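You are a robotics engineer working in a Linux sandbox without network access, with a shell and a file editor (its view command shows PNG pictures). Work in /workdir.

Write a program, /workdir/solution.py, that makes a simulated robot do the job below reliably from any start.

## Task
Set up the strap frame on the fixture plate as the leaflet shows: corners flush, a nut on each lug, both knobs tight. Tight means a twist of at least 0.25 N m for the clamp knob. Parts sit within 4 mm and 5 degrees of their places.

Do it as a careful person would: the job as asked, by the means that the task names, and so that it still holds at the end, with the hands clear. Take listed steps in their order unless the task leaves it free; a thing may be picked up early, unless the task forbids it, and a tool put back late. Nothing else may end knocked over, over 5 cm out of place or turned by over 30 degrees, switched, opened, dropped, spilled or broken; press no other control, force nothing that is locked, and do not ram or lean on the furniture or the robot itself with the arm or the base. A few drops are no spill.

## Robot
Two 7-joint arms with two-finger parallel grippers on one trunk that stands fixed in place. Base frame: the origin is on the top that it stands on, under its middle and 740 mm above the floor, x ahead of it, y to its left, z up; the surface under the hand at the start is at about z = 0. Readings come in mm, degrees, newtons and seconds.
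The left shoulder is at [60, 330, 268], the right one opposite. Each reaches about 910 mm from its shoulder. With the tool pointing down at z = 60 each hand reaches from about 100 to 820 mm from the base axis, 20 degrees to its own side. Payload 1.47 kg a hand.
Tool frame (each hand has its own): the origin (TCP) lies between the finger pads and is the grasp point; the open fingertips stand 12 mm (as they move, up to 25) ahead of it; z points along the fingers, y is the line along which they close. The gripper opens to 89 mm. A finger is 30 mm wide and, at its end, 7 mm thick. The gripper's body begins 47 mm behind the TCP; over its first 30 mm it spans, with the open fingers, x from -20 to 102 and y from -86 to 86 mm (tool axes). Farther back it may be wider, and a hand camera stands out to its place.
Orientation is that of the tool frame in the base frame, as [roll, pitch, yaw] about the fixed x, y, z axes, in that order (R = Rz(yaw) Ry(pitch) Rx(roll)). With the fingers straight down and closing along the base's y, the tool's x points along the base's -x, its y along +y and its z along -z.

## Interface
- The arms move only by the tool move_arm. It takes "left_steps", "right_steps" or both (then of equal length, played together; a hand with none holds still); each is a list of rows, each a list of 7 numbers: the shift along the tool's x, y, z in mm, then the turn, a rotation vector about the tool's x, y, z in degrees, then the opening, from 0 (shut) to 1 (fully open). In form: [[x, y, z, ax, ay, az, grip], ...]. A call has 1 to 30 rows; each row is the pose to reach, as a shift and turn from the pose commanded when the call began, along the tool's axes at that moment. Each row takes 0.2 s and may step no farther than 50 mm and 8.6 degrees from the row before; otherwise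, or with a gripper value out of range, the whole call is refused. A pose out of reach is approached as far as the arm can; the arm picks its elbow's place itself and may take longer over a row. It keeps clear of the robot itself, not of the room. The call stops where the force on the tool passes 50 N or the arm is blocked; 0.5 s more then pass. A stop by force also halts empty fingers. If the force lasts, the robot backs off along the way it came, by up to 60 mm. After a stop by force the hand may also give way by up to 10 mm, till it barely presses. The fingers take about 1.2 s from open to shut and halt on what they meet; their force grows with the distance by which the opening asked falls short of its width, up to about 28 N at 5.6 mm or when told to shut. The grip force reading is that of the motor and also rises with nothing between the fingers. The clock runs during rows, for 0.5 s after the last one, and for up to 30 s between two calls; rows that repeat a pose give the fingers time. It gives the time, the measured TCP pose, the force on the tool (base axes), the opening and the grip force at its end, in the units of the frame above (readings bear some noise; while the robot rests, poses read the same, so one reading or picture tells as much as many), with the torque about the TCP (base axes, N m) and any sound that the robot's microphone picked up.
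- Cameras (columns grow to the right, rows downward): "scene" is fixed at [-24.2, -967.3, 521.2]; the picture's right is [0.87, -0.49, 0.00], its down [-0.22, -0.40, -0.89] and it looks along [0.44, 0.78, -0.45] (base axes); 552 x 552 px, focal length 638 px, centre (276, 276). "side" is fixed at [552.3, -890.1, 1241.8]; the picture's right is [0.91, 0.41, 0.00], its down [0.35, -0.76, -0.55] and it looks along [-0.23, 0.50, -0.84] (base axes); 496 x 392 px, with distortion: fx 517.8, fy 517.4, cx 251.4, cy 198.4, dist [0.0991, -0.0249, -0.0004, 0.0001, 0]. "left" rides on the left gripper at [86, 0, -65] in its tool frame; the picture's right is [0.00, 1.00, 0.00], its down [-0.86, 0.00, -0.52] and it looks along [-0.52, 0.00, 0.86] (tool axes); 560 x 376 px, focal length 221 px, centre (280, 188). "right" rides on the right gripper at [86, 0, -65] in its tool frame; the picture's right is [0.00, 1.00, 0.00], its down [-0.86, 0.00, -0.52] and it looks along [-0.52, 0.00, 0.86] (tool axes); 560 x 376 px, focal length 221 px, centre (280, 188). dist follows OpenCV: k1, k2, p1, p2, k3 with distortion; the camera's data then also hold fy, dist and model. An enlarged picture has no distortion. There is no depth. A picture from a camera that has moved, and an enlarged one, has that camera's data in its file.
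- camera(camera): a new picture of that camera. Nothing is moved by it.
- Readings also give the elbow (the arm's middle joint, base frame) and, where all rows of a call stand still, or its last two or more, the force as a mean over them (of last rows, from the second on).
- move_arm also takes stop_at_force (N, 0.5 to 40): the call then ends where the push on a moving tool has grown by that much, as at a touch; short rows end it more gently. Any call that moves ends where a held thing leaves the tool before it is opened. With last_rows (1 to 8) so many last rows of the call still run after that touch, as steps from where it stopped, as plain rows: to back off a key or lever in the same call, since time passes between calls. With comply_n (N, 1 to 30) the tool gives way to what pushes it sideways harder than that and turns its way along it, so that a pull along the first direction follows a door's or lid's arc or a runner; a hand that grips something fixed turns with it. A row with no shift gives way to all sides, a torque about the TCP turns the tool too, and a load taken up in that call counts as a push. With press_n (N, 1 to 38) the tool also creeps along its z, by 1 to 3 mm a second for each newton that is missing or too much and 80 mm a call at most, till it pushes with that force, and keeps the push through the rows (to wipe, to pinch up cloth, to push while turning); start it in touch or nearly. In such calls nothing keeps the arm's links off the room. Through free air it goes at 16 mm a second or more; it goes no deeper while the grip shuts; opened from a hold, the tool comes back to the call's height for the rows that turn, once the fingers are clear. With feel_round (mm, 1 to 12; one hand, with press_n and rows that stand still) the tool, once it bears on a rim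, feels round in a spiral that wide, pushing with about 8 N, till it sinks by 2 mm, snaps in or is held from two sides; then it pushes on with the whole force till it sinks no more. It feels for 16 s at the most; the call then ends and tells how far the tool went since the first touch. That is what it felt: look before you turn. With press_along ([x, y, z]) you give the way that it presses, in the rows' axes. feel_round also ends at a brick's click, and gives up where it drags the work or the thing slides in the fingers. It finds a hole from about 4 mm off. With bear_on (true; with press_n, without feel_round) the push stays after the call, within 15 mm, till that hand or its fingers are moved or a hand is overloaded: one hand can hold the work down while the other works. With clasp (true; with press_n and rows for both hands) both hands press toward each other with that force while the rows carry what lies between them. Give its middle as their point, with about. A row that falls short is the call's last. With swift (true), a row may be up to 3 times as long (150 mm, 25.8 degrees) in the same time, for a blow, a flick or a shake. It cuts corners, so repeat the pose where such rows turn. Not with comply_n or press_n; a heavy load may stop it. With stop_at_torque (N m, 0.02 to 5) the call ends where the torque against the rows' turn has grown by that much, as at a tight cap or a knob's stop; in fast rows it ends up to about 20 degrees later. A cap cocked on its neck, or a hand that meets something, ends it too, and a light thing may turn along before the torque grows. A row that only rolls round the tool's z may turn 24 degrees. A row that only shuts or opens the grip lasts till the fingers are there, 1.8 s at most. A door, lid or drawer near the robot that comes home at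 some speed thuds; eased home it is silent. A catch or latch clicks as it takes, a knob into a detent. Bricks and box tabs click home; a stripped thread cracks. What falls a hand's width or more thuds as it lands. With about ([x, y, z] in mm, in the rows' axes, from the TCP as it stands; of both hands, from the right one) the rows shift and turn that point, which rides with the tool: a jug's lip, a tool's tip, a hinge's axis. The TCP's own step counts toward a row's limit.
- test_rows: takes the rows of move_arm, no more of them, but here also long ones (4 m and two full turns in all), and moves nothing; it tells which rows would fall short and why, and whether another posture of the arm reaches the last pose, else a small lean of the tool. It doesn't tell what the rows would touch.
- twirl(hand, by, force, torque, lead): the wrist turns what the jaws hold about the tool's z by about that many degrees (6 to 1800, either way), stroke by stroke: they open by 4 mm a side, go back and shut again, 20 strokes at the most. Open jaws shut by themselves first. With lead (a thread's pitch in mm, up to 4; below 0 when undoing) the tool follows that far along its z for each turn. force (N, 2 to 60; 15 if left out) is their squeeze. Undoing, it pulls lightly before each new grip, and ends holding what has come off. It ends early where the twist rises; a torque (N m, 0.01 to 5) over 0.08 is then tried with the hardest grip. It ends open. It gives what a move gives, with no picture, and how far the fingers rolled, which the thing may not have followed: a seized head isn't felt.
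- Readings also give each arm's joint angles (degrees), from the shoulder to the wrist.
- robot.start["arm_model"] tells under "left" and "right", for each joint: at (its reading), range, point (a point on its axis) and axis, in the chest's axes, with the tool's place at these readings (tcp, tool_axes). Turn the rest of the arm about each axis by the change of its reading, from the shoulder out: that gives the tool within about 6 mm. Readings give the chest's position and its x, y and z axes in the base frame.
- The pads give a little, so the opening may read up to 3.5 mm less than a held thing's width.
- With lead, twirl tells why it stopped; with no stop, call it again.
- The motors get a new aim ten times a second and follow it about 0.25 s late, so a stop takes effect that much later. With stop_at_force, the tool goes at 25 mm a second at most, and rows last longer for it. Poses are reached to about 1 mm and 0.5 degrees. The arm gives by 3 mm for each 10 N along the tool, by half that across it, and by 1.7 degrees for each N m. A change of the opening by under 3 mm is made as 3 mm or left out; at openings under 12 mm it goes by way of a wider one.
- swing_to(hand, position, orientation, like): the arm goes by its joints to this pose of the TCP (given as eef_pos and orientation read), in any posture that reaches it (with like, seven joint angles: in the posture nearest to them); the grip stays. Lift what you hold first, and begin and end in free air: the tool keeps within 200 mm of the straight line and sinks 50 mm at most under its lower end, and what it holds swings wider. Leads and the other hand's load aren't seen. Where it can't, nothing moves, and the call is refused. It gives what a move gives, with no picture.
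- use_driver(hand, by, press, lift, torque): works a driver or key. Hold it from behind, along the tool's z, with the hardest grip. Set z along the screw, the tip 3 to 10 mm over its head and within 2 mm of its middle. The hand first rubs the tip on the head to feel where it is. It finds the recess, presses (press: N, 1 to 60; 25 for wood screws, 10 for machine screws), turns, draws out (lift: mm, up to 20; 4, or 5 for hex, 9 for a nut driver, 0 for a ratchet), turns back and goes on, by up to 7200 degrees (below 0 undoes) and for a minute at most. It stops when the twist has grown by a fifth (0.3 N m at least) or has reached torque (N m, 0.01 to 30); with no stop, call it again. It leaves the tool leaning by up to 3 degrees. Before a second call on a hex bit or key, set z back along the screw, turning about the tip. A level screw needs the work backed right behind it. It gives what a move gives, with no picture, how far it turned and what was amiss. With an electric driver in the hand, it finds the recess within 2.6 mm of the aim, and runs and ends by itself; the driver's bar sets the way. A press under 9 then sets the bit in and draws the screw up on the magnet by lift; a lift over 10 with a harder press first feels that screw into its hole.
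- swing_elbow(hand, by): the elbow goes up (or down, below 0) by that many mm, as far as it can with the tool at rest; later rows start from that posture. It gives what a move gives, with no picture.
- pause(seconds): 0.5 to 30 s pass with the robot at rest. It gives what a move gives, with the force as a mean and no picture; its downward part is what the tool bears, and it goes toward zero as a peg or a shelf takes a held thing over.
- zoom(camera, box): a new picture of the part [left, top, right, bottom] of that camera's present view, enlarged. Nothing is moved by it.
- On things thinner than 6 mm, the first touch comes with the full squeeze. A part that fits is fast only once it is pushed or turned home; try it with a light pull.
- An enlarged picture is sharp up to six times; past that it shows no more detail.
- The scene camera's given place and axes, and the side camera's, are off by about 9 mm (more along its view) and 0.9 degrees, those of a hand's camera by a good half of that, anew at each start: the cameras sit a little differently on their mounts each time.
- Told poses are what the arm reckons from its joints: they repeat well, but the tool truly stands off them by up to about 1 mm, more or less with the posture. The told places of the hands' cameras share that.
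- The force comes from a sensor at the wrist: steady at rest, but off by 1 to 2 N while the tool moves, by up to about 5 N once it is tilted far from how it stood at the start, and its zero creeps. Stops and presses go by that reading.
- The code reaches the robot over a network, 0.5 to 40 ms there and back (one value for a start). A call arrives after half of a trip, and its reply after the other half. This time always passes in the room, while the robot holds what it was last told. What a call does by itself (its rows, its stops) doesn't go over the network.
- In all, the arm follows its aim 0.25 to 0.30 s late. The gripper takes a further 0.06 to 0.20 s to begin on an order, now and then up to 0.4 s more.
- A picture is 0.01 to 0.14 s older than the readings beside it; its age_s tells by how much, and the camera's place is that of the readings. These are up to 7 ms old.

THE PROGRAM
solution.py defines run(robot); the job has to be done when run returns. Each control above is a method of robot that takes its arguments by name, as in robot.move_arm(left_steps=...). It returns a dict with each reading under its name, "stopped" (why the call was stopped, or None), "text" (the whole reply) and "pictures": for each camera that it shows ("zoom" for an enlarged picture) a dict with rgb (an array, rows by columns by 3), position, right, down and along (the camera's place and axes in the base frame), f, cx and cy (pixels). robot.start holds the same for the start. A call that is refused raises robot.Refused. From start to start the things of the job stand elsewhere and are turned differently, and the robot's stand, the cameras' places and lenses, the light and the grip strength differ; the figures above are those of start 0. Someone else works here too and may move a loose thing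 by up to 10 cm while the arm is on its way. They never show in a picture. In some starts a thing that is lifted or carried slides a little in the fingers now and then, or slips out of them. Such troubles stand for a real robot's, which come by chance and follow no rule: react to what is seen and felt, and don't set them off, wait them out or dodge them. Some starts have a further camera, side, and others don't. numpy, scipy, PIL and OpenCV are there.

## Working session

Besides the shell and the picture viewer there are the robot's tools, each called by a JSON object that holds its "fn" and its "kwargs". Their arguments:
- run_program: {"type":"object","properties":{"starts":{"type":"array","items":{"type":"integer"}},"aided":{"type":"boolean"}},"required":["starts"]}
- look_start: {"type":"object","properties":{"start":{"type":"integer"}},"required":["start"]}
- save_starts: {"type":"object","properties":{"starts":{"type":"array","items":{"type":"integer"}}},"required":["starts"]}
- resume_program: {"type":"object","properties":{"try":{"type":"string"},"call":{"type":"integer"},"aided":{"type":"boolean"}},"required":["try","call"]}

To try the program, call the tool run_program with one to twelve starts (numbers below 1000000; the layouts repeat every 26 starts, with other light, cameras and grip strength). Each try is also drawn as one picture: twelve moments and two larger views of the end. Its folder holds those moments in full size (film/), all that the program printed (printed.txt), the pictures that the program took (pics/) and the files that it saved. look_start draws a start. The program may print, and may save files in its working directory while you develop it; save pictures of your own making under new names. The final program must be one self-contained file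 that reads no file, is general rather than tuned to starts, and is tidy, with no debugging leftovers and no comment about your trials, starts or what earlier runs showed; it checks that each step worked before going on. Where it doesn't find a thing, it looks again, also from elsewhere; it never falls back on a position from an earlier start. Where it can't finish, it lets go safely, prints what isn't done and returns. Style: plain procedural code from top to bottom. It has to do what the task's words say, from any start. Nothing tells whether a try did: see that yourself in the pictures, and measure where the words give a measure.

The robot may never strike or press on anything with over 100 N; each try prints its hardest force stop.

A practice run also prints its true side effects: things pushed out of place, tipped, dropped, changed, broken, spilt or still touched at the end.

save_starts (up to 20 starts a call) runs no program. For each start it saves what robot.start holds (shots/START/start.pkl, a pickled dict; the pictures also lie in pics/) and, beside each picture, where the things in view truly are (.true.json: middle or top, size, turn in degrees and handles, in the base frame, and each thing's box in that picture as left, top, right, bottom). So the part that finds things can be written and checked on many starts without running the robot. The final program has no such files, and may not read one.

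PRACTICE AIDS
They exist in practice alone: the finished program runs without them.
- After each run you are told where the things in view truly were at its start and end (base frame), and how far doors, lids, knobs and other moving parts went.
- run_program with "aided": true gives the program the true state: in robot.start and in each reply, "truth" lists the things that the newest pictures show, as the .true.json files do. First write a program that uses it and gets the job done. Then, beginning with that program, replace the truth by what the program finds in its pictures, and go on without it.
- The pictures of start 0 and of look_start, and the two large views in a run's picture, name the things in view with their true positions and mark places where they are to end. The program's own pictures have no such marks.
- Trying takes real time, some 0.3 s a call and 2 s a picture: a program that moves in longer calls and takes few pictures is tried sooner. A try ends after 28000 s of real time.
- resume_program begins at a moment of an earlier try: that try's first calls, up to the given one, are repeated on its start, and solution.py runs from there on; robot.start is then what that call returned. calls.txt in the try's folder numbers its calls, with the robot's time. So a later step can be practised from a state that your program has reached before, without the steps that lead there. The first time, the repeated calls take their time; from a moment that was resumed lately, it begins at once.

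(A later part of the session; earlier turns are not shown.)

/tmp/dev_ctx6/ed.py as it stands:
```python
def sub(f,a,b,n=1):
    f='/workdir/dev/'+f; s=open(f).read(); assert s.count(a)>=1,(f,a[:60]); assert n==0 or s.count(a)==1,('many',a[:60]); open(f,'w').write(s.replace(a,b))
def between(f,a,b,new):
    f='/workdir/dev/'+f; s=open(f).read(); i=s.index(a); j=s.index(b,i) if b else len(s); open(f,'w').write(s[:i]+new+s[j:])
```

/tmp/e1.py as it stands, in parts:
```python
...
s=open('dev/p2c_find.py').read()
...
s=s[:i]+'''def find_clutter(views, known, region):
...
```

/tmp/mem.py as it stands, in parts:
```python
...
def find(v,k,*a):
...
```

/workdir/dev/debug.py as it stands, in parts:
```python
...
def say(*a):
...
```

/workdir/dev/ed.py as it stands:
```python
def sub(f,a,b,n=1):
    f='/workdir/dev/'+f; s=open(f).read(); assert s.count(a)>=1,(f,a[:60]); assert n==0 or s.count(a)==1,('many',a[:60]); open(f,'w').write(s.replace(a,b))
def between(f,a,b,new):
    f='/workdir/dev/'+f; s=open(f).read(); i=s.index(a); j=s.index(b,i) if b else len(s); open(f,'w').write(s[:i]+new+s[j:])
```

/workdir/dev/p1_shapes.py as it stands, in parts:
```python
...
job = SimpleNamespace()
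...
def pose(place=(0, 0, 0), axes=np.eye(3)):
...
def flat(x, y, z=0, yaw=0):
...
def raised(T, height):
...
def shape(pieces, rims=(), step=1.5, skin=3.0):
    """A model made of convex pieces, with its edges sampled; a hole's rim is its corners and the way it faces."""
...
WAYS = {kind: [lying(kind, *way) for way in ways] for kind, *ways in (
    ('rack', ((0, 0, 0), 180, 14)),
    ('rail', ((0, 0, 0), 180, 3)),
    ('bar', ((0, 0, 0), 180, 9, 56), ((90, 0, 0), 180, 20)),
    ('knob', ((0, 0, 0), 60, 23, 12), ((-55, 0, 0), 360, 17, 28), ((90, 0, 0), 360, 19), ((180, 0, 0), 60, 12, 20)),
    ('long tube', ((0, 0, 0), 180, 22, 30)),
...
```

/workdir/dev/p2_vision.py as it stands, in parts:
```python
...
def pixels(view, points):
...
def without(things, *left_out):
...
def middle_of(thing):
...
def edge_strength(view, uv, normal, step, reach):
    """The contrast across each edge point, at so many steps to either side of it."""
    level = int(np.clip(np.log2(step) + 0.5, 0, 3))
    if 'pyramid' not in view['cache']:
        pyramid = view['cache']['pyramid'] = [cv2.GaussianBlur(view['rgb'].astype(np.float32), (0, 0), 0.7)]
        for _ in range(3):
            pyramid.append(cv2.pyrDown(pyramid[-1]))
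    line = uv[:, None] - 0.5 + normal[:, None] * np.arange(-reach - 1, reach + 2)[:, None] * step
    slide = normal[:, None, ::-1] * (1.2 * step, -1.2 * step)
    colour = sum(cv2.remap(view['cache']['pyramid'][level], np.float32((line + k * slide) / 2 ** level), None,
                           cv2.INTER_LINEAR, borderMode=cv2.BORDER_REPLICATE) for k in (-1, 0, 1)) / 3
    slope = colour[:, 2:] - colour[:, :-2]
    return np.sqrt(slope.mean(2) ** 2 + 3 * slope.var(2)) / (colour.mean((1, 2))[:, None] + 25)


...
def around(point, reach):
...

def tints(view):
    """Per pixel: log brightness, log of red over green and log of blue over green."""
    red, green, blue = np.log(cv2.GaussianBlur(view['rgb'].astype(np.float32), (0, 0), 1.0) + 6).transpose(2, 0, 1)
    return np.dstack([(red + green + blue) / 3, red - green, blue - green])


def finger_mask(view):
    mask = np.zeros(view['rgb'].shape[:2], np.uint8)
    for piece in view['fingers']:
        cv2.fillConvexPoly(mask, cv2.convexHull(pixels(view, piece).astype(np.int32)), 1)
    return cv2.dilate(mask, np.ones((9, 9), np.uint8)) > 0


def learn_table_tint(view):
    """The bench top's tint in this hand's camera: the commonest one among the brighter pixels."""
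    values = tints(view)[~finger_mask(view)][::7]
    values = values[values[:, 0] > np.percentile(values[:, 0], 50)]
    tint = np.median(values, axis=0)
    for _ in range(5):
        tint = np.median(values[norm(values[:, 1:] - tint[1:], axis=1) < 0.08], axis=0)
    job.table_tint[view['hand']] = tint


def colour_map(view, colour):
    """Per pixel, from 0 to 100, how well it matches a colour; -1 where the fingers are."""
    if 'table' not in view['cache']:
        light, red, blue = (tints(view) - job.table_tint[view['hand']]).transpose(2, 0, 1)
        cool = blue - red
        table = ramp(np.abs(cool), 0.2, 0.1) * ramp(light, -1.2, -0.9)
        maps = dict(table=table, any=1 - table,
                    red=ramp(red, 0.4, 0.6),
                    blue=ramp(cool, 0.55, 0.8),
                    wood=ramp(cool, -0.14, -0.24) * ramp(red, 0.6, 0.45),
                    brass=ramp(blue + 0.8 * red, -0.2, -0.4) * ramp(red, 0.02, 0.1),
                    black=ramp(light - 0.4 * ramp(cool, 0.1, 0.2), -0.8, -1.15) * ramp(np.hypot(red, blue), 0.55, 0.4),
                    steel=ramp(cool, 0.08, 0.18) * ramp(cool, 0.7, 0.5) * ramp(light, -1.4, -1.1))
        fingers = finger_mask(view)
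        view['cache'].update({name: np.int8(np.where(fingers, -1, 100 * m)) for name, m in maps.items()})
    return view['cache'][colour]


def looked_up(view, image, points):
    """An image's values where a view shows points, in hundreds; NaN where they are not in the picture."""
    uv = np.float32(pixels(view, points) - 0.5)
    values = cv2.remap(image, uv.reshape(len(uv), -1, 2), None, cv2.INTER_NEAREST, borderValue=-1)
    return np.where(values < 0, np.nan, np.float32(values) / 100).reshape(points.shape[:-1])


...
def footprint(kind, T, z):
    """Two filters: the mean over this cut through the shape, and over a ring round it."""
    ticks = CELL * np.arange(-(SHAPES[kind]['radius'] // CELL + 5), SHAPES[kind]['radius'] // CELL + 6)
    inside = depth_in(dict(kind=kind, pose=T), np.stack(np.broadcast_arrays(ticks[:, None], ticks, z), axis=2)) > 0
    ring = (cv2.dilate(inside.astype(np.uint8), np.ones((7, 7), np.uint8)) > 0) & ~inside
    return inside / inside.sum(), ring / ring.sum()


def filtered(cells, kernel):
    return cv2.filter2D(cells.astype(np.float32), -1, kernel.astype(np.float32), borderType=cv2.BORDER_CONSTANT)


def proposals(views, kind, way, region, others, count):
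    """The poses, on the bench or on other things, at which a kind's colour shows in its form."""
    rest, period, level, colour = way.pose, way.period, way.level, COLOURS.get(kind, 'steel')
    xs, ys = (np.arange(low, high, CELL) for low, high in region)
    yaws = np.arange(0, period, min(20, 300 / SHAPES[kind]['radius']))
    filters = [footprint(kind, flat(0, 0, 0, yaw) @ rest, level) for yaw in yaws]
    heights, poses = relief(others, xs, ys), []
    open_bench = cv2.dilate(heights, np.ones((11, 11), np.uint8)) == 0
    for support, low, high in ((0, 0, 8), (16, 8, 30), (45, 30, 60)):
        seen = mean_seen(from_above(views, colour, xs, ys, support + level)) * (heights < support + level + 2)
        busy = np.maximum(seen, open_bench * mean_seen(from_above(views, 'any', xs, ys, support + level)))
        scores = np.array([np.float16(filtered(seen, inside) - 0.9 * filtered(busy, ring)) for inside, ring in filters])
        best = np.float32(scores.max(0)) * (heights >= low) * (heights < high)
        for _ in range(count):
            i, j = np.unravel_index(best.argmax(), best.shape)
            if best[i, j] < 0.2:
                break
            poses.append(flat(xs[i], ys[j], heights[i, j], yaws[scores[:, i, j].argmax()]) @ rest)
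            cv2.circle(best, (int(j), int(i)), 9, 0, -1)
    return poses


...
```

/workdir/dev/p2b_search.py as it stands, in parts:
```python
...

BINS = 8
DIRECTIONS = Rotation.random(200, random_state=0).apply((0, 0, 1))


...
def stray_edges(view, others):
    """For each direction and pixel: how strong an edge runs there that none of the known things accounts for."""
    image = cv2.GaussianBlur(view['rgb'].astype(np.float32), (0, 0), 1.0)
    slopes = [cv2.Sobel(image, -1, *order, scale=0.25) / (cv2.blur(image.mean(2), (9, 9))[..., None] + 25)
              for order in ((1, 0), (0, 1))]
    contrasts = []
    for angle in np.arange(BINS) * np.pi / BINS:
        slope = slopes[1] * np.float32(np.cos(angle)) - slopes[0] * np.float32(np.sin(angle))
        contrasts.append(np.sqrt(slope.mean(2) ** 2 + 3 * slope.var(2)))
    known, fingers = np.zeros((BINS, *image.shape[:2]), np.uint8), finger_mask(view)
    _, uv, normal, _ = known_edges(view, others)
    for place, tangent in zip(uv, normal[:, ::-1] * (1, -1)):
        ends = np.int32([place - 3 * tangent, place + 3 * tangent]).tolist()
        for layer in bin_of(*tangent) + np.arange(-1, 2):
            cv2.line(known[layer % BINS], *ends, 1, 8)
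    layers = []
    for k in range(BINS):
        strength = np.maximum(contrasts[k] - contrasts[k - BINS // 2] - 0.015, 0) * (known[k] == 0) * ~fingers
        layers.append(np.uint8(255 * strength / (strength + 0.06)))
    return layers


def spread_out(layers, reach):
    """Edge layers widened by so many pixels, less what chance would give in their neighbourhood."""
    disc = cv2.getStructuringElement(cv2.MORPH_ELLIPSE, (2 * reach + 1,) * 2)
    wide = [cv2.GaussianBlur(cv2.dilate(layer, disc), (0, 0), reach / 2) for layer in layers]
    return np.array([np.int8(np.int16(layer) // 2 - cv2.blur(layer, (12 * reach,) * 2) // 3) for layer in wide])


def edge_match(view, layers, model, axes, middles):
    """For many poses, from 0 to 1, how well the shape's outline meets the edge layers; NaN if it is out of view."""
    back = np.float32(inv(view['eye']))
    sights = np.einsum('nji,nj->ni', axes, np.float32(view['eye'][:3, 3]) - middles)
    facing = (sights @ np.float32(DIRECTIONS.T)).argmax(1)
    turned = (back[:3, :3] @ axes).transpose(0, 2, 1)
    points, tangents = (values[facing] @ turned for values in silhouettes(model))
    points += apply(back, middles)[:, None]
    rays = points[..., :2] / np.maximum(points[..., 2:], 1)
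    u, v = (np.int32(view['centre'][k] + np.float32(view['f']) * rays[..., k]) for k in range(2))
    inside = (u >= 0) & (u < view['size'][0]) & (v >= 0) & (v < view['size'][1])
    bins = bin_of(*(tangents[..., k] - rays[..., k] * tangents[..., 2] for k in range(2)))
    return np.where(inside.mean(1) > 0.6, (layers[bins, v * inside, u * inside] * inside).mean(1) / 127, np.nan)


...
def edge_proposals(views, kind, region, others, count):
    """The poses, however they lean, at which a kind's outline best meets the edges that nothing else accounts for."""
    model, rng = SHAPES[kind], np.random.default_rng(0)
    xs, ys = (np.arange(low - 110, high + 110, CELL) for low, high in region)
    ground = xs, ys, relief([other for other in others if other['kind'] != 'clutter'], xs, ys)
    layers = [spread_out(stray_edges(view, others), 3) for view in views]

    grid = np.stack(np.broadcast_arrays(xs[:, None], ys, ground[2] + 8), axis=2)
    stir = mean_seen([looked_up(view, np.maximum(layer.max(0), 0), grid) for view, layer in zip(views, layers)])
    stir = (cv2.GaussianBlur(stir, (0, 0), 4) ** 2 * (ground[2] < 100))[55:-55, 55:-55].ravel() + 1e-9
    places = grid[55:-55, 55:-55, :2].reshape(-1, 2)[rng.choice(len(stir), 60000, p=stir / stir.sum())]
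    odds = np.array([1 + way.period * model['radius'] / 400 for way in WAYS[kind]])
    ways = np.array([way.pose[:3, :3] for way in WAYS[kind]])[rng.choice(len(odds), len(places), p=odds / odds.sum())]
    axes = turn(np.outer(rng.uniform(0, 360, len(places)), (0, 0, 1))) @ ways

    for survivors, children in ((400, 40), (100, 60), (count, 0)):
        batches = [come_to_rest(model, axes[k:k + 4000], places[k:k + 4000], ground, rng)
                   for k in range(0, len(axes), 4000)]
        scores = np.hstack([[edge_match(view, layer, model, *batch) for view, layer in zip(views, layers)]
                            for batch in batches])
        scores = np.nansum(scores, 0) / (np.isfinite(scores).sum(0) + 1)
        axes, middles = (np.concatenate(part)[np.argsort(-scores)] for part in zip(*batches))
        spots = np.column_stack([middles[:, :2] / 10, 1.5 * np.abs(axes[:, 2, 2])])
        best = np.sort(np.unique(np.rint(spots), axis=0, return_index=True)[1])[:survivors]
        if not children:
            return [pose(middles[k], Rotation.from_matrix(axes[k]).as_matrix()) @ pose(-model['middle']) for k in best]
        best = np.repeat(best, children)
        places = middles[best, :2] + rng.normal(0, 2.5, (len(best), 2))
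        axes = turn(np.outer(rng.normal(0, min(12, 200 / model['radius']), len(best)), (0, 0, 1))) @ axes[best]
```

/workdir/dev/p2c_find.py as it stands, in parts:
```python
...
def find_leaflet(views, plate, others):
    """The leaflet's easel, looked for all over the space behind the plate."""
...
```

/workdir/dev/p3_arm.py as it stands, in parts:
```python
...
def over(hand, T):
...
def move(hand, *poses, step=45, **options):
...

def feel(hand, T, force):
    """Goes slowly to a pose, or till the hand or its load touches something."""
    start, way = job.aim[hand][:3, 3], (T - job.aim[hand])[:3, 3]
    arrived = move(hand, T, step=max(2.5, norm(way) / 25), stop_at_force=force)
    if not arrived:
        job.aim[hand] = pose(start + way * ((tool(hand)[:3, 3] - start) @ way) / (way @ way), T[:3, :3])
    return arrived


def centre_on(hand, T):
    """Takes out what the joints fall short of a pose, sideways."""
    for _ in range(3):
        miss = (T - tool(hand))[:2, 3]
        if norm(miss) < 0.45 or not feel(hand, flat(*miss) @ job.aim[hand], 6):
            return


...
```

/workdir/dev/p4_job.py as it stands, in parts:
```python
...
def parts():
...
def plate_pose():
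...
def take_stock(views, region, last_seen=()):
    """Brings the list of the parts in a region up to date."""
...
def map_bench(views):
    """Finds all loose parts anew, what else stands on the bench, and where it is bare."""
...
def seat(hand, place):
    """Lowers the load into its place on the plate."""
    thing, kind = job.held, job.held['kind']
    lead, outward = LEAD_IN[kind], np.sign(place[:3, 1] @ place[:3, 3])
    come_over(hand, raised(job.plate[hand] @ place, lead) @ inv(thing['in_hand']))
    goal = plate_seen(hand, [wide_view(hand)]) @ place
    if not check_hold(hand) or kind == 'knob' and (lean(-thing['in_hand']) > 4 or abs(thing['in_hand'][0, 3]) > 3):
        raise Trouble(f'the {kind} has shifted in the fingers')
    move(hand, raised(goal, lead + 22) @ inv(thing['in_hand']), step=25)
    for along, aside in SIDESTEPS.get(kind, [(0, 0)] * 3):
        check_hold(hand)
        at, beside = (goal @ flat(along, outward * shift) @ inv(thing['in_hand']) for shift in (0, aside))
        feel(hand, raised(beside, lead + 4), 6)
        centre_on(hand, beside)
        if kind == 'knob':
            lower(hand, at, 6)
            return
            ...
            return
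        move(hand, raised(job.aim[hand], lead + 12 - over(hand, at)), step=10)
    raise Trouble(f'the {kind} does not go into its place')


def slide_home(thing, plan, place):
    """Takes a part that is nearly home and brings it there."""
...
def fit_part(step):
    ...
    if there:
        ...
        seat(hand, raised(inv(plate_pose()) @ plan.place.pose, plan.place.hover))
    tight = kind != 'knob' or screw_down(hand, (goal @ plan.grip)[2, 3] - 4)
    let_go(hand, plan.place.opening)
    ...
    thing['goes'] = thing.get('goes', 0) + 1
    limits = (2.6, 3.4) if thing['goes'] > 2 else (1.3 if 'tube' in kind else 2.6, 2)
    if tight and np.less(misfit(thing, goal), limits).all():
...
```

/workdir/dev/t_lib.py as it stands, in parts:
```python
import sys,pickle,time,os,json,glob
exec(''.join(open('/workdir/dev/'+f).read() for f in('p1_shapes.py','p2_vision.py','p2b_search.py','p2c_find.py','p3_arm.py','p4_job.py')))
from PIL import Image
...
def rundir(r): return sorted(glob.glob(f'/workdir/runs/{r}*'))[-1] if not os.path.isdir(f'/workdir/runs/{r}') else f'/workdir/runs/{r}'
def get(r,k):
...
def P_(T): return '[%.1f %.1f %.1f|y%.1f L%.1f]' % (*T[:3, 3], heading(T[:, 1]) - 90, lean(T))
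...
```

```bash
cd /workdir; export OMP_NUM_THREADS=1 PYTHONPATH=$PYTHONPATH:/workdir/dev
python - <<'E'
from ed import *
# ---- memory
sub('p2_vision.py','''[cv2.GaussianBlur(view['rgb'].astype(np.float32), (0, 0), 0.7)]''','''[cv2.GaussianBlur(view['rgb'], (7, 7), 0.7)]''')
sub('p2_vision.py','''    colour = sum(cv2.remap(view['cache']['pyramid'][level], np.float32((line + k * slide) / 2 ** level), None,
                           cv2.INTER_LINEAR, borderMode=cv2.BORDER_REPLICATE) for k in (-1, 0, 1)) / 3
''','''    colour = sum(np.float32(cv2.remap(view['cache']['pyramid'][level], np.float32((line + k * slide) / 2 ** level),
                                      None, cv2.INTER_LINEAR, borderMode=cv2.BORDER_REPLICATE)) for k in (-1, 0, 1)) / 3
''')
sub('p2_vision.py','''def tints(view):
    """Per pixel: log brightness, log of red over green and log of blue over green."""
    red, green, blue = np.log(cv2.GaussianBlur(view['rgb'].astype(np.float32), (0, 0), 1.0) + 6).transpose(2, 0, 1)
''','''def coarse(image):
    """An image at the size of the camera's own pictures."""
    return cv2.resize(image, job.lens['left']['size'], interpolation=cv2.INTER_AREA)


def tints(view):
    """Per pixel: log brightness, log of red over green and log of blue over green."""
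    image = coarse(cv2.GaussianBlur(np.float32(view['rgb']), (0, 0), 1.0))
    red, green, blue = np.log(image + 6).transpose(2, 0, 1)
''')
sub('p2_vision.py','''    return cv2.dilate(mask, np.ones((9, 9), np.uint8)) > 0
''','''    return cv2.dilate(mask, np.ones((9, 9), np.uint8))
''')
sub('p2_vision.py','''tints(view)[~finger_mask(view)][::7]''','''tints(view)[coarse(finger_mask(view)) == 0][::3]''')
sub('p2_vision.py','''        fingers = finger_mask(view)
''','''        fingers = coarse(finger_mask(view))
''')
sub('p2_vision.py','''    """An image's values where a view shows points, in hundreds; NaN where they are not in the picture."""
    uv = np.float32(pixels(view, points) - 0.5)
''','''    """An image's values where a view shows points, in hundreds; NaN where they are not in the picture."""
    uv = np.float32(pixels(view, points) * (len(image) / view['size'][1]) - 0.5)
''')
sub('p2b_search.py','''    image = cv2.GaussianBlur(view['rgb'].astype(np.float32), (0, 0), 1.0)
    slopes = [cv2.Sobel(image, -1, *order, scale=0.25) / (cv2.blur(image.mean(2), (9, 9))[..., None] + 25)
              for order in ((1, 0), (0, 1))]
    contrasts = []
    for angle in np.arange(BINS) * np.pi / BINS:
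        slope = slopes[1] * np.float32(np.cos(angle)) - slopes[0] * np.float32(np.sin(angle))
        contrasts.append(np.sqrt(slope.mean(2) ** 2 + 3 * slope.var(2)))
    known, fingers = np.zeros((BINS, *image.shape[:2]), np.uint8), finger_mask(view)
''','''    image = cv2.GaussianBlur(np.float32(view['rgb']), (0, 0), 1.0)
    light = cv2.blur(image.mean(2), (9, 9)) + 25
    image = cv2.transform(image, CONTRASTS)
    across, down = (cv2.Sobel(image, -1, *order, scale=0.25) for order in ((1, 0), (0, 1)))
    xx, xy, yy = (np.einsum('ijk,ijk->ij', *pair) / light ** 2 for pair in ((across,) * 2, (across, down), (down,) * 2))
    known = np.tile(finger_mask(view), (BINS, 1, 1))
''')
sub('p2b_search.py','''    layers = []
    for k in range(BINS):
        strength = np.maximum(contrasts[k] - contrasts[k - BINS // 2] - 0.015, 0) * (known[k] == 0) * ~fingers
        layers.append(np.uint8(255 * strength / (strength + 0.06)))
    return layers
''','''    for k in range(BINS):
        cos, sin = (float(wave(k * np.pi / BINS)) for wave in (np.cos, np.sin))
        square = np.clip(sin * sin * xx - 2 * sin * cos * xy + cos * cos * yy, 0, xx + yy)
        strength = np.maximum(np.sqrt(square) - np.sqrt(xx + yy - square) - 0.015, 0) * (known[k] == 0)
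        yield np.uint8(255 * strength / (strength + 0.06))
''')
sub('p2b_search.py','''    wide = [cv2.GaussianBlur(cv2.dilate(layer, disc), (0, 0), reach / 2) for layer in layers]
    return np.array([np.int8(np.int16(layer) // 2 - cv2.blur(layer, (12 * reach,) * 2) // 3) for layer in wide])
''','''    wide = (cv2.GaussianBlur(cv2.dilate(layer, disc), (0, 0), reach / 2) for layer in layers)
    return np.int8([coarse(np.int16(layer) // 2 - cv2.blur(layer, (12 * reach,) * 2) // 3) for layer in wide])
''')
sub('p2b_search.py','''    u, v = (np.int32(view['centre'][k] + np.float32(view['f']) * rays[..., k]) for k in range(2))
    inside = (u >= 0) & (u < view['size'][0]) & (v >= 0) & (v < view['size'][1])
''','''    _, height, width = layers.shape
    f, *centre = np.float32((view['f'], *view['centre'])) * np.float32(width / view['size'][0])
    u, v = (np.int32(centre[k] + f * rays[..., k]) for k in range(2))
    inside = (u >= 0) & (u < width) & (v >= 0) & (v < height)
''')
sub('p2b_search.py','''BINS = 8
''','''BINS = 8
CONTRASTS = np.array([(1, 1, 1), (1, -1, 0), (1, 1, -2)]) / np.sqrt([[9], [2], [6]])
''')
E
python - <<'E'
import numpy as np
C=np.array([(1, 1, 1), (1, -1, 0), (1, 1, -2)]) / np.sqrt([[9], [2], [6]]); s=np.random.randn(3); print(((C@s)**2).sum(), s.mean()**2+3*s.var())
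E
python /tmp/mem.py 027_start108; ls dev/t_*.py
```

```text
1.3515995329437573 1.3515995329437576
python                       rss   10 MB  peak   10 MB
numpy cv2                    rss   45 MB  peak   45 MB
module                       rss  109 MB  peak  115 MB
views 8 (752, 1120, 3)       rss  129 MB  peak  129 MB
leaflet 2                    rss  146 MB  peak  160 MB
rack 6                       rss  229 MB  peak  250 MB
rail 12                      rss  188 MB  peak  280 MB
bar 17                       rss  236 MB  peak  236 MB
knob 18                      rss  236 MB  peak  236 MB
long tube 35                 rss  246 MB  peak  289 MB
stop pin 39                  rss  246 MB  peak  246 MB
locating pin 42              rss  246 MB  peak  246 MB
lug 47                       rss  246 MB  peak  246 MB
short tube 51                rss  246 MB  peak  246 MB
washer 55                    rss  246 MB  peak  246 MB
nut 67                       rss  206 MB  peak  257 MB
map 68                       rss  206 MB  peak  206 MB
dev/t_all.py
dev/t_cal.py
dev/t_cand.py
dev/t_carry.py
dev/t_chain.py
dev/t_data.py
dev/t_edge.py
dev/t_feat.py
dev/t_find.py
dev/t_geo.py
dev/t_grip.py
dev/t_hold.py
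dev/t_lib.py
dev/t_map.py
dev/t_off.py
dev/t_plan.py
dev/t_reach.py
dev/t_rev.py
dev/t_seat.py
dev/t_shape.py
dev/t_show.py
dev/t_steps.py
dev/t_take.py
```

```bash
cd /workdir; export OMP_NUM_THREADS=1 PYTHONPATH=$PYTHONPATH:/workdir/dev
python - <<'E'
from ed import *
sub('p2_vision.py','''def coarse(image):
    """An image at the size of the camera's own pictures."""
    return cv2.resize(image, job.lens['left']['size'], interpolation=cv2.INTER_AREA)
''','''def coarse(view, image):
    """An image of a view at the size of its camera's plain pictures."""
    return cv2.resize(image, job.lens[view['hand']]['size'].tolist(), interpolation=cv2.INTER_AREA)
''')
sub('p2_vision.py','''coarse(cv2.GaussianBlur(''','''coarse(view, cv2.GaussianBlur(''')
sub('p2_vision.py','''[coarse(finger_mask(view)) == 0]''','''[coarse(view, finger_mask(view)) == 0]''')
sub('p2_vision.py','''fingers = coarse(finger_mask(view))''','''fingers = coarse(view, finger_mask(view))''')
sub('p2_vision.py','''        scores = np.array([np.float16(filtered(seen, inside) - 0.9 * filtered(busy, ring)) for inside, ring in filters])
        best = np.float32(scores.max(0)) * (heights >= low) * (heights < high)
''','''        best, best_yaw = np.zeros((2, *heights.shape), np.float32)
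        for yaw, (inside, ring) in zip(yaws, filters):
            score = filtered(seen, inside) - 0.9 * filtered(busy, ring)
            best_yaw[score > best], best = yaw, np.maximum(best, score)
        best *= (heights >= low) & (heights < high)
''')
sub('p2_vision.py','''yaws[scores[:, i, j].argmax()]) @ rest)''','''best_yaw[i, j]) @ rest)''')
sub('p2_vision.py','''    return inside / inside.sum(), ring / ring.sum()''','''    return np.float32(inside / inside.sum()), np.float32(ring / ring.sum())''')
sub('p2_vision.py','''cv2.filter2D(cells.astype(np.float32), -1, kernel.astype(np.float32), borderType''','''cv2.filter2D(np.float32(cells), -1, kernel, borderType''')
sub('p2b_search.py','''def spread_out(layers, reach):
    """Edge layers widened by so many pixels, less what chance would give in their neighbourhood."""
    disc = cv2.getStructuringElement(cv2.MORPH_ELLIPSE, (2 * reach + 1,) * 2)
    wide = (cv2.GaussianBlur(cv2.dilate(layer, disc), (0, 0), reach / 2) for layer in layers)
    return np.int8([coarse(np.int16(layer) // 2 - cv2.blur(layer, (12 * reach,) * 2) // 3) for layer in wide])
''','''def edge_layers(view, others):
    """The stray edges, widened by some pixels, less what chance would give in their neighbourhood."""
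    disc = cv2.getStructuringElement(cv2.MORPH_ELLIPSE, (7, 7))
    wide = (cv2.GaussianBlur(cv2.dilate(layer, disc), (0, 0), 1.5) for layer in stray_edges(view, others))
    return np.int8([coarse(view, np.int16(layer) // 2 - cv2.blur(layer, (36, 36)) // 3) for layer in wide])
''')
sub('p2b_search.py','''[spread_out(stray_edges(view, others), 3) for view in views]''','''[edge_layers(view, others) for view in views]''')
E
python /tmp/mem.py 027_start108; cat dev/t_take.py; cat dev/t_map.py; cat dev/t_edge.py
```

```text
python                       rss   10 MB  peak   10 MB
numpy cv2                    rss   45 MB  peak   45 MB
module                       rss  110 MB  peak  116 MB
views 8 (752, 1120, 3)       rss  127 MB  peak  127 MB
leaflet 2                    rss  145 MB  peak  159 MB
rack 6                       rss  182 MB  peak  236 MB
rail 12                      rss  182 MB  peak  251 MB
bar 16                       rss  210 MB  peak  230 MB
knob 17                      rss  211 MB  peak  211 MB
long tube 34                 rss  184 MB  peak  255 MB
stop pin 38                  rss  212 MB  peak  212 MB
locating pin 42              rss  210 MB  peak  219 MB
lug 46                       rss  216 MB  peak  216 MB
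short tube 50                rss  213 MB  peak  218 MB
washer 54                    rss  210 MB  peak  221 MB
nut 66                       rss  200 MB  peak  257 MB
map 67                       rss  201 MB  peak  201 MB
# take_stock on old find pickles
exec(open('/workdir/dev/t_lib.py').read())
for a in sys.argv[1:]:
    r,k=a.split(':'); get(r,'stock'); job.mishaps=[]; job.unfound=0
    # latest step state before k
    fs=sorted(glob.glob(rundir(r)+'/d/*step*')); fs=[f for f in fs if int(os.path.basename(f).split('_')[0])<int(k)]
    get(r,int(os.path.basename(fs[-1]).split('_')[0]))
    d=get(r,int(k)); V=d['views']; t0=time.time()
    if 'others' in d:
        job.things=list(d['others'])
        for t in job.things:
            if 'place' in t: t['step'] = min((k for k in range(len(PLAN)) if PLAN[k][0] == t['kind']), key=lambda k: norm((PLAN[k][1] - t['place'])[:2, 3]))
    had=[(t,'step' in t, t.get('sure')) for t in parts()]
    take_stock(V,d['region'],d.get('last_seen',()))
    H=[t for t,_,_ in had]; s=lambda t:'%s %.2f %s;'%(t['kind'],t['sure'],P_(t['pose']))
    print(a,d.get('kind'),len(V),'%.0fs'%(time.time()-t0),'NEW',*map(s,without(parts(),*H)),*['GONE '+s(t) for t in without(H,*parts())],*['SHIFTED '+s(t) for t,f,_ in had if f and 'step' not in t], 'missing',len(PLAN)-len(parts()),flush=True)
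exec(open('/workdir/dev/t_off.py').read())
ims=[]
for s in map(int,sys.argv[1:]):
    L,V=load(s); things=pickle.load(open(f'/tmp/things{s}.pkl','rb'))
    xs,ys=(np.arange(a,b,2.) for a,b in BENCH)
    o=sum(mean_seen(from_above(V,k,xs,ys,8))[...,None]*np.array(c) for k,c in dict(table=(90,90,60),red=(255,0,0),blue=(0,0,255),wood=(170,80,0),brass=(60,185,0),black=(200,0,200),steel=(0,200,200)).items())
    o=np.ascontiguousarray(np.clip(o,0,255).astype(np.uint8))
    for t in things:
        p=(apply(t['pose'],SHAPES[t['kind']]['corners'])[:,1::-1]-(ys[0],xs[0]))/2
        if t['kind']=='clutter': cv2.circle(o,tuple(p.mean(0).astype(int)),1,(0,0,0),-1)
        else: cv2.polylines(o,[cv2.convexHull(p.astype(np.int32))],True,(255,255,255),1)
    ims.append(o[::-1,::-1])
sheet(ims,2)
# t_edge.py RUN k [all] : hides each part near the views' middle in turn and searches for it by edges
exec(open('/workdir/dev/t_lib.py').read())
d=get(sys.argv[1],int(sys.argv[2])); V=d['views']; c=np.mean(d['region'],axis=1)
things=d['others']+d['found']
for t in things:
    if t['kind'] in HOLDS and norm(middle_of(t)[:2]-c)<170:
        others=[o for o in things if o is not t]; t0=time.time()
        Ts=edge_proposals(V,t['kind'],around(c,190),others,6); t1=time.time()
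        print(t['kind'],'step' in t,'%.0fs'%(t1-t0),*['%.2f(%.0f L%.0f)'%(s,norm(apply(T,SHAPES[t['kind']]['middle'])-middle_of(t)),lean(T)) for s,T in zip(job.dbg,Ts)],flush=True)
```

```bash
cd /workdir; export OMP_NUM_THREADS=1 PYTHONPATH=$PYTHONPATH:/workdir/dev
cat > dev/t_reg.py <<'E'
# replays first surveys and compares with what was found then
exec(open('/workdir/dev/t_lib.py').read())
for r in sys.argv[1:]:
    d=get(r,'stock'); views=d['views']; old=[t for t in job.things if t['kind'] in WAYS or t['kind']=='leaflet']; nc=sum(t['kind']=='clutter' for t in job.things); bare=job.bare
    job.things=[t for t in job.things if t['kind'] in('plate','plate fittings','wall','stand','column')]; job.surveys=0; t0=time.time()
    job.things+=find_leaflet(views,plate_pose(),job.things)
    for kind in('rack','rail'): job.things+=find(views,kind,1,job.things,around(plate_pose()[:3,3],440))
    map_bench(views); out=[]; ds=[]
    for o in old:
        c=[t for t in job.things if t['kind']==o['kind']]; t=min(c,key=lambda t:norm(middle_of(t)-middle_of(o)),default=None)
        if t is None: out.append('MISSING '+o['kind']); continue
        e=norm(middle_of(t)-middle_of(o)); s=t.get('sure',1)-o.get('sure',1); ds.append(s)
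        if e>1.5 or abs(s)>0.08: out.append('%s %.1fmm %.2f>%.2f;'%(o['kind'],e,o.get('sure',1),t.get('sure',1)))
    print(r,len(old),len(parts()),'%.0fs'%(time.time()-t0),'dsure %.3f'%np.mean(ds),'clutter',nc,sum(t['kind']=='clutter' for t in job.things),'bare diff %.3f'%(bare!=job.bare).mean(),*out,flush=True)
E
cat > dev/t_reg2.py <<'E'
# replays searches for lost parts and prints the old result under the new one
exec(open('/workdir/dev/t_lib.py').read())
import re
for r in sys.argv[1:]:
    for l in open(rundir(r)+'/say.txt'):
        m=re.search(r'find (\d+) \dv r(\d+) NEW (.+)',l)
        if not m or int(m[2])<170: continue
        get(r,'stock'); d=get(r,int(m[1])); had=[(t,'step' in t) for t in parts()]; H=[t for t,_ in had]; t0=time.time()
        take_stock(d['views'],d['region'],d['last_seen']); s=lambda t:'%s %.2f %s;'%(t['kind'],t['sure'],P_(t['pose']))
        new=' '.join([*map(s,without(parts(),*H)),*['GONE '+t['kind']+P_(t['pose']) for t in without(H,*parts())],*['SHIFTED '+s(t) for t,f in had if f and 'step' not in t]])
        f=lambda x:np.array([[float(v) for v in g] for g in re.findall(r'\[(\S+) (\S+) (\S+)\|',x)]); a,b=f(new),f(m[3])
        same=a.shape==b.shape and all(norm(b-p,axis=1).min()<4 for p in a)
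        print(r,m[1],'%.0fs'%(time.time()-t0),'same' if same else 'DIFF\n   new '+new+'\n   old '+m[3],flush=True)
E
(python dev/t_reg.py 027_start107 027_start108 027_start110 027_start112 024_start53 024_start55 024_start56 024_start58 024_start60 024_start61 024_start62 023_start26 023_start31 023_start37 023_start38 023_start54 > /tmp/reg1.txt 2>&1; python dev/t_reg2.py 026_start79 026_start82 026_start85 026_start89 027_start112 025_start62 > /tmp/reg2.txt 2>&1); cat /tmp/reg1.txt; grep -c same /tmp/reg2.txt; grep -v same /tmp/reg2.txt
```

```text
Still running in the background as job /tmp/bash_jobs.1000/3e4c9c3abd12 (pid 26736).
```

```bash
cd /workdir; export OMP_NUM_THREADS=1 PYTHONPATH=$PYTHONPATH:/workdir/dev
python - <<'E'
from ed import *
sub('p3_arm.py','''def feel(hand, T, force):
''','''def feel(hand, T, force, step=2.5):
''')
sub('p3_arm.py','''step=max(2.5, norm(way) / 25)''','''step=max(step, norm(way) / 25)''')
sub('p3_arm.py','''        if norm(miss) < 0.45 or not feel(hand, flat(*miss) @ job.aim[hand], 6):''','''        if norm(miss) < 0.55 or not feel(hand, flat(*0.7 * miss) @ job.aim[hand], 6):''')
sub('p4_job.py','''        move(hand, raised(job.aim[hand], lead + 12 - over(hand, at)), step=10)
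    raise''','''        move(hand, raised(job.aim[hand], lead + 12 - over(hand, at)), step=10)
    for other in parts():
        if (kind, other['kind']) == ('short tube', 'long tube') and 'step' in other:
            del other['step']
    raise''')
sub('p4_job.py','''    tight = kind != 'knob' or''','''    if kind == 'long tube':
        to_stop_pins = np.sign(place[0, 3]) * plate_pose()[:3, 0]
        feel(hand, pose(3 * to_stop_pins) @ job.aim[hand], 4, step=0.4)
    tight = kind != 'knob' or''')
sub('p4_job.py','''(1.3 if 'tube' in kind else 2.6, 2)''','''(1.8 if 'tube' in kind else 2.6, 2)''')
E
sleep 500; cat /tmp/reg1.txt
```

```text
027_start107 23 20 48s dsure 0.001 clutter 121 121 bare diff 0.005
027_start108 23 20 60s dsure -0.000 clutter 125 125 bare diff 0.007
027_start110 23 20 43s dsure 0.003 clutter 121 121 bare diff 0.005 rail 7.0mm 0.44>0.48;
027_start112 23 20 55s dsure -0.001 clutter 121 121 bare diff 0.007
024_start53 23 20 62s dsure -0.002 clutter 119 119 bare diff 0.004 rail 3.7mm 0.44>0.45;
024_start55 23 20 61s dsure -0.005 clutter 121 121 bare diff 0.005
024_start56 23 20 75s dsure -0.001 clutter 125 125 bare diff 0.004
024_start58 23 20 78s dsure 0.004 clutter 194 176 bare diff 0.010 lug 1.8mm 0.66>0.66;
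024_start60 23 20 48s dsure 0.000 clutter 125 125 bare diff 0.006
024_start61 23 20 46s dsure 0.001 clutter 121 121 bare diff 0.006
024_start62 23 20 61s dsure -0.001 clutter 125 125 bare diff 0.005
023_start26 23 20 59s dsure 0.001 clutter 125 125 bare diff 0.006
023_start31 23 20 52s dsure 0.002 clutter 125 125 bare diff 0.007 rail 2.7mm 0.45>0.46;
023_start37 23 20 108s dsure -0.001 clutter 121 121 bare diff 0.006 rail 13.3mm 0.43>0.41;
023_start38 23 20 54s dsure 0.001 clutter 125 125 bare diff 0.005
023_start54 23 20 56s dsure -0.001 clutter 125 125 bare diff 0.004 rail 4.0mm 0.48>0.46; short tube 2.1mm 0.61>0.62;
```

```bash
cd /workdir; pgrep -af t_reg | cut -c1-120; grep -c same /tmp/reg2.txt; grep -v same /tmp/reg2.txt | cut -c1-420
```

```text
59
026_start79 263 79s DIFF
   new short tube 0.72 [157.2 -18.3 10.0|y44.9 L16.0]; stop pin 0.80 [296.6 8.9 30.2|y-229.3 L89.9]; stop pin 0.42 [448.6 152.0 3.9|y-8.9 L13.8]; GONE stop pin[356.9 104.2 6.1|y-0.0 L0.0] GONE stop pin[356.8 -45.8 6.1|y-0.0 L0.0] GONE short tube[281.9 120.4 18.1|y-0.0 L0.0] SHIFTED long tube 0.57 [327.6 33.0 18.0|y89.3 L0.0]; SHIFTED long tube 0.83 [243.8 33.4 17.9|y-262.5 L0.0];
   old short tube 0.71 [157.2 -18.4 10.0|y44.9 L16.0]; stop pin 0.80 [296.6 8.9 30.3|y-229.4 L89.9]; stop pin 0.54 [442.0 141.3 11.7|y64.2 L89.4]; short tube 0.81 [275.5 158.1 18.1|y-63.0 L0.0]; GONE stop pin[356.9 104.2 6.1|y-0.0 L0.0] GONE stop pin[356.8 -45.8 6.1|y-0.0 L0.0] GONE short tube[281.9 120.4 18.1|y-0.0 L0.0] SHIFTED long tube 0.57 [327.5 33.0 18.0|y89.3 L0.0]; SHIFTED long tube 0.82 [243.8 33.4 17.9|y-2
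026_start85 268 127s DIFF
   new long tube 0.72 [293.3 -11.0 21.1|y-101.8 L3.4]; stop pin 0.69 [171.8 -114.1 12.4|y-174.5 L90.0]; short tube 0.60 [382.1 95.8 25.6|y20.0 L16.7]; GONE short tube[331.1 71.7 18.0|y-0.1 L0.0]
   old long tube 0.56 [297.6 -53.8 31.0|y-115.4 L89.4]; stop pin 0.69 [171.8 -114.1 12.5|y-174.5 L90.0]; short tube 0.60 [388.2 90.2 51.5|y19.4 L18.5]; GONE short tube[331.1 71.7 18.0|y-0.1 L0.0]
026_start85 315 54s DIFF
   new short tube 0.53 [387.6 84.1 19.3|y-151.1 L0.9]; lug 0.43 [384.9 228.4 0.0|y-147.5 L0.0]; GONE locating pin[386.8 224.0 0.0|y32.0 L0.0] GONE lug[356.1 105.4 18.0|y-0.1 L0.0]
   old short tube 0.59 [393.9 73.1 32.6|y-162.3 L87.7]; lug 0.43 [384.9 228.4 -0.0|y-147.5 L0.0]; GONE locating pin[386.7 224.0 0.0|y32.0 L0.0] GONE lug[356.1 105.4 18.0|y-0.1 L0.0]
```

```bash
cd /workdir; export OMP_NUM_THREADS=1
cat > /tmp/d1.py <<'E'
exec(open('/workdir/dev/t_lib.py').read())
get('026_start79','stock'); d=get('026_start79',263); V=d['views']
_e=examine
def examine(views,kind,T,others):
    r=_e(views,kind,T,others)
    if kind=='short tube' and (r['sure']>0.3 or norm(T[:2,3]-(275,158))<40): print('   ',sys._getframe(1).f_code.co_name,P_(T),'->',P_(r['pose']),'%.2f'%r['sure'])
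    return r
_f=find
def find(v,k,n,*a):
    print('find',k,n); r=_f(v,k,n,*a); print(' =',[(P_(t['pose']),round(t['sure'],2)) for t in r]); return r
print(d['region'])
take_stock(V,d['region'],d['last_seen'])
E
python /tmp/d1.py; grep -c same /tmp/reg2.txt; grep DIFF /tmp/reg2.txt
```

```text
[[  71.89  491.15]
 [-271.25  148.01]]
find short tube 1
    find [281.9 120.4 18.1|y-0.0 L0.0] -> [280.8 115.4 18.1|y0.1 L0.0] 0.00
    find [145.9 -15.3 0.0|y53.0 L0.0] -> [157.2 -18.3 10.0|y44.9 L16.0] 0.72
    find [265.9 132.7 43.1|y-193.5 L0.0] -> [264.2 126.1 43.1|y-181.4 L0.0] 0.01
 = [('[157.2 -18.3 10.0|y44.9 L16.0]', np.float64(0.72))]
find stop pin 2
 = [('[296.6 8.9 30.2|y-229.3 L89.9]', np.float64(0.8)), ('[448.6 152.0 3.9|y-8.9 L13.8]', np.float64(0.42))]
find short tube 1
    find [281.9 120.4 18.1|y-0.0 L0.0] -> [280.7 122.6 18.1|y1.1 L0.0] -0.07
    find [281.9 120.4 18.1|y-0.0 L0.0] -> [280.7 122.6 18.1|y1.1 L0.0] -0.07
    find [269.9 126.7 18.1|y37.8 L0.0] -> [264.8 123.6 18.1|y34.4 L0.0] 0.00
    find [257.8 131.5 54.1|y15.1 L90.0] -> [259.7 129.7 54.1|y26.9 L90.0] 0.18
 = []
61
026_start79 263 79s DIFF
026_start85 268 127s DIFF
026_start85 315 54s DIFF
026_start89 234 26s DIFF
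026_start89 240 11s DIFF
026_start89 246 11s DIFF
026_start89 252 12s DIFF
026_start89 258 11s DIFF
```

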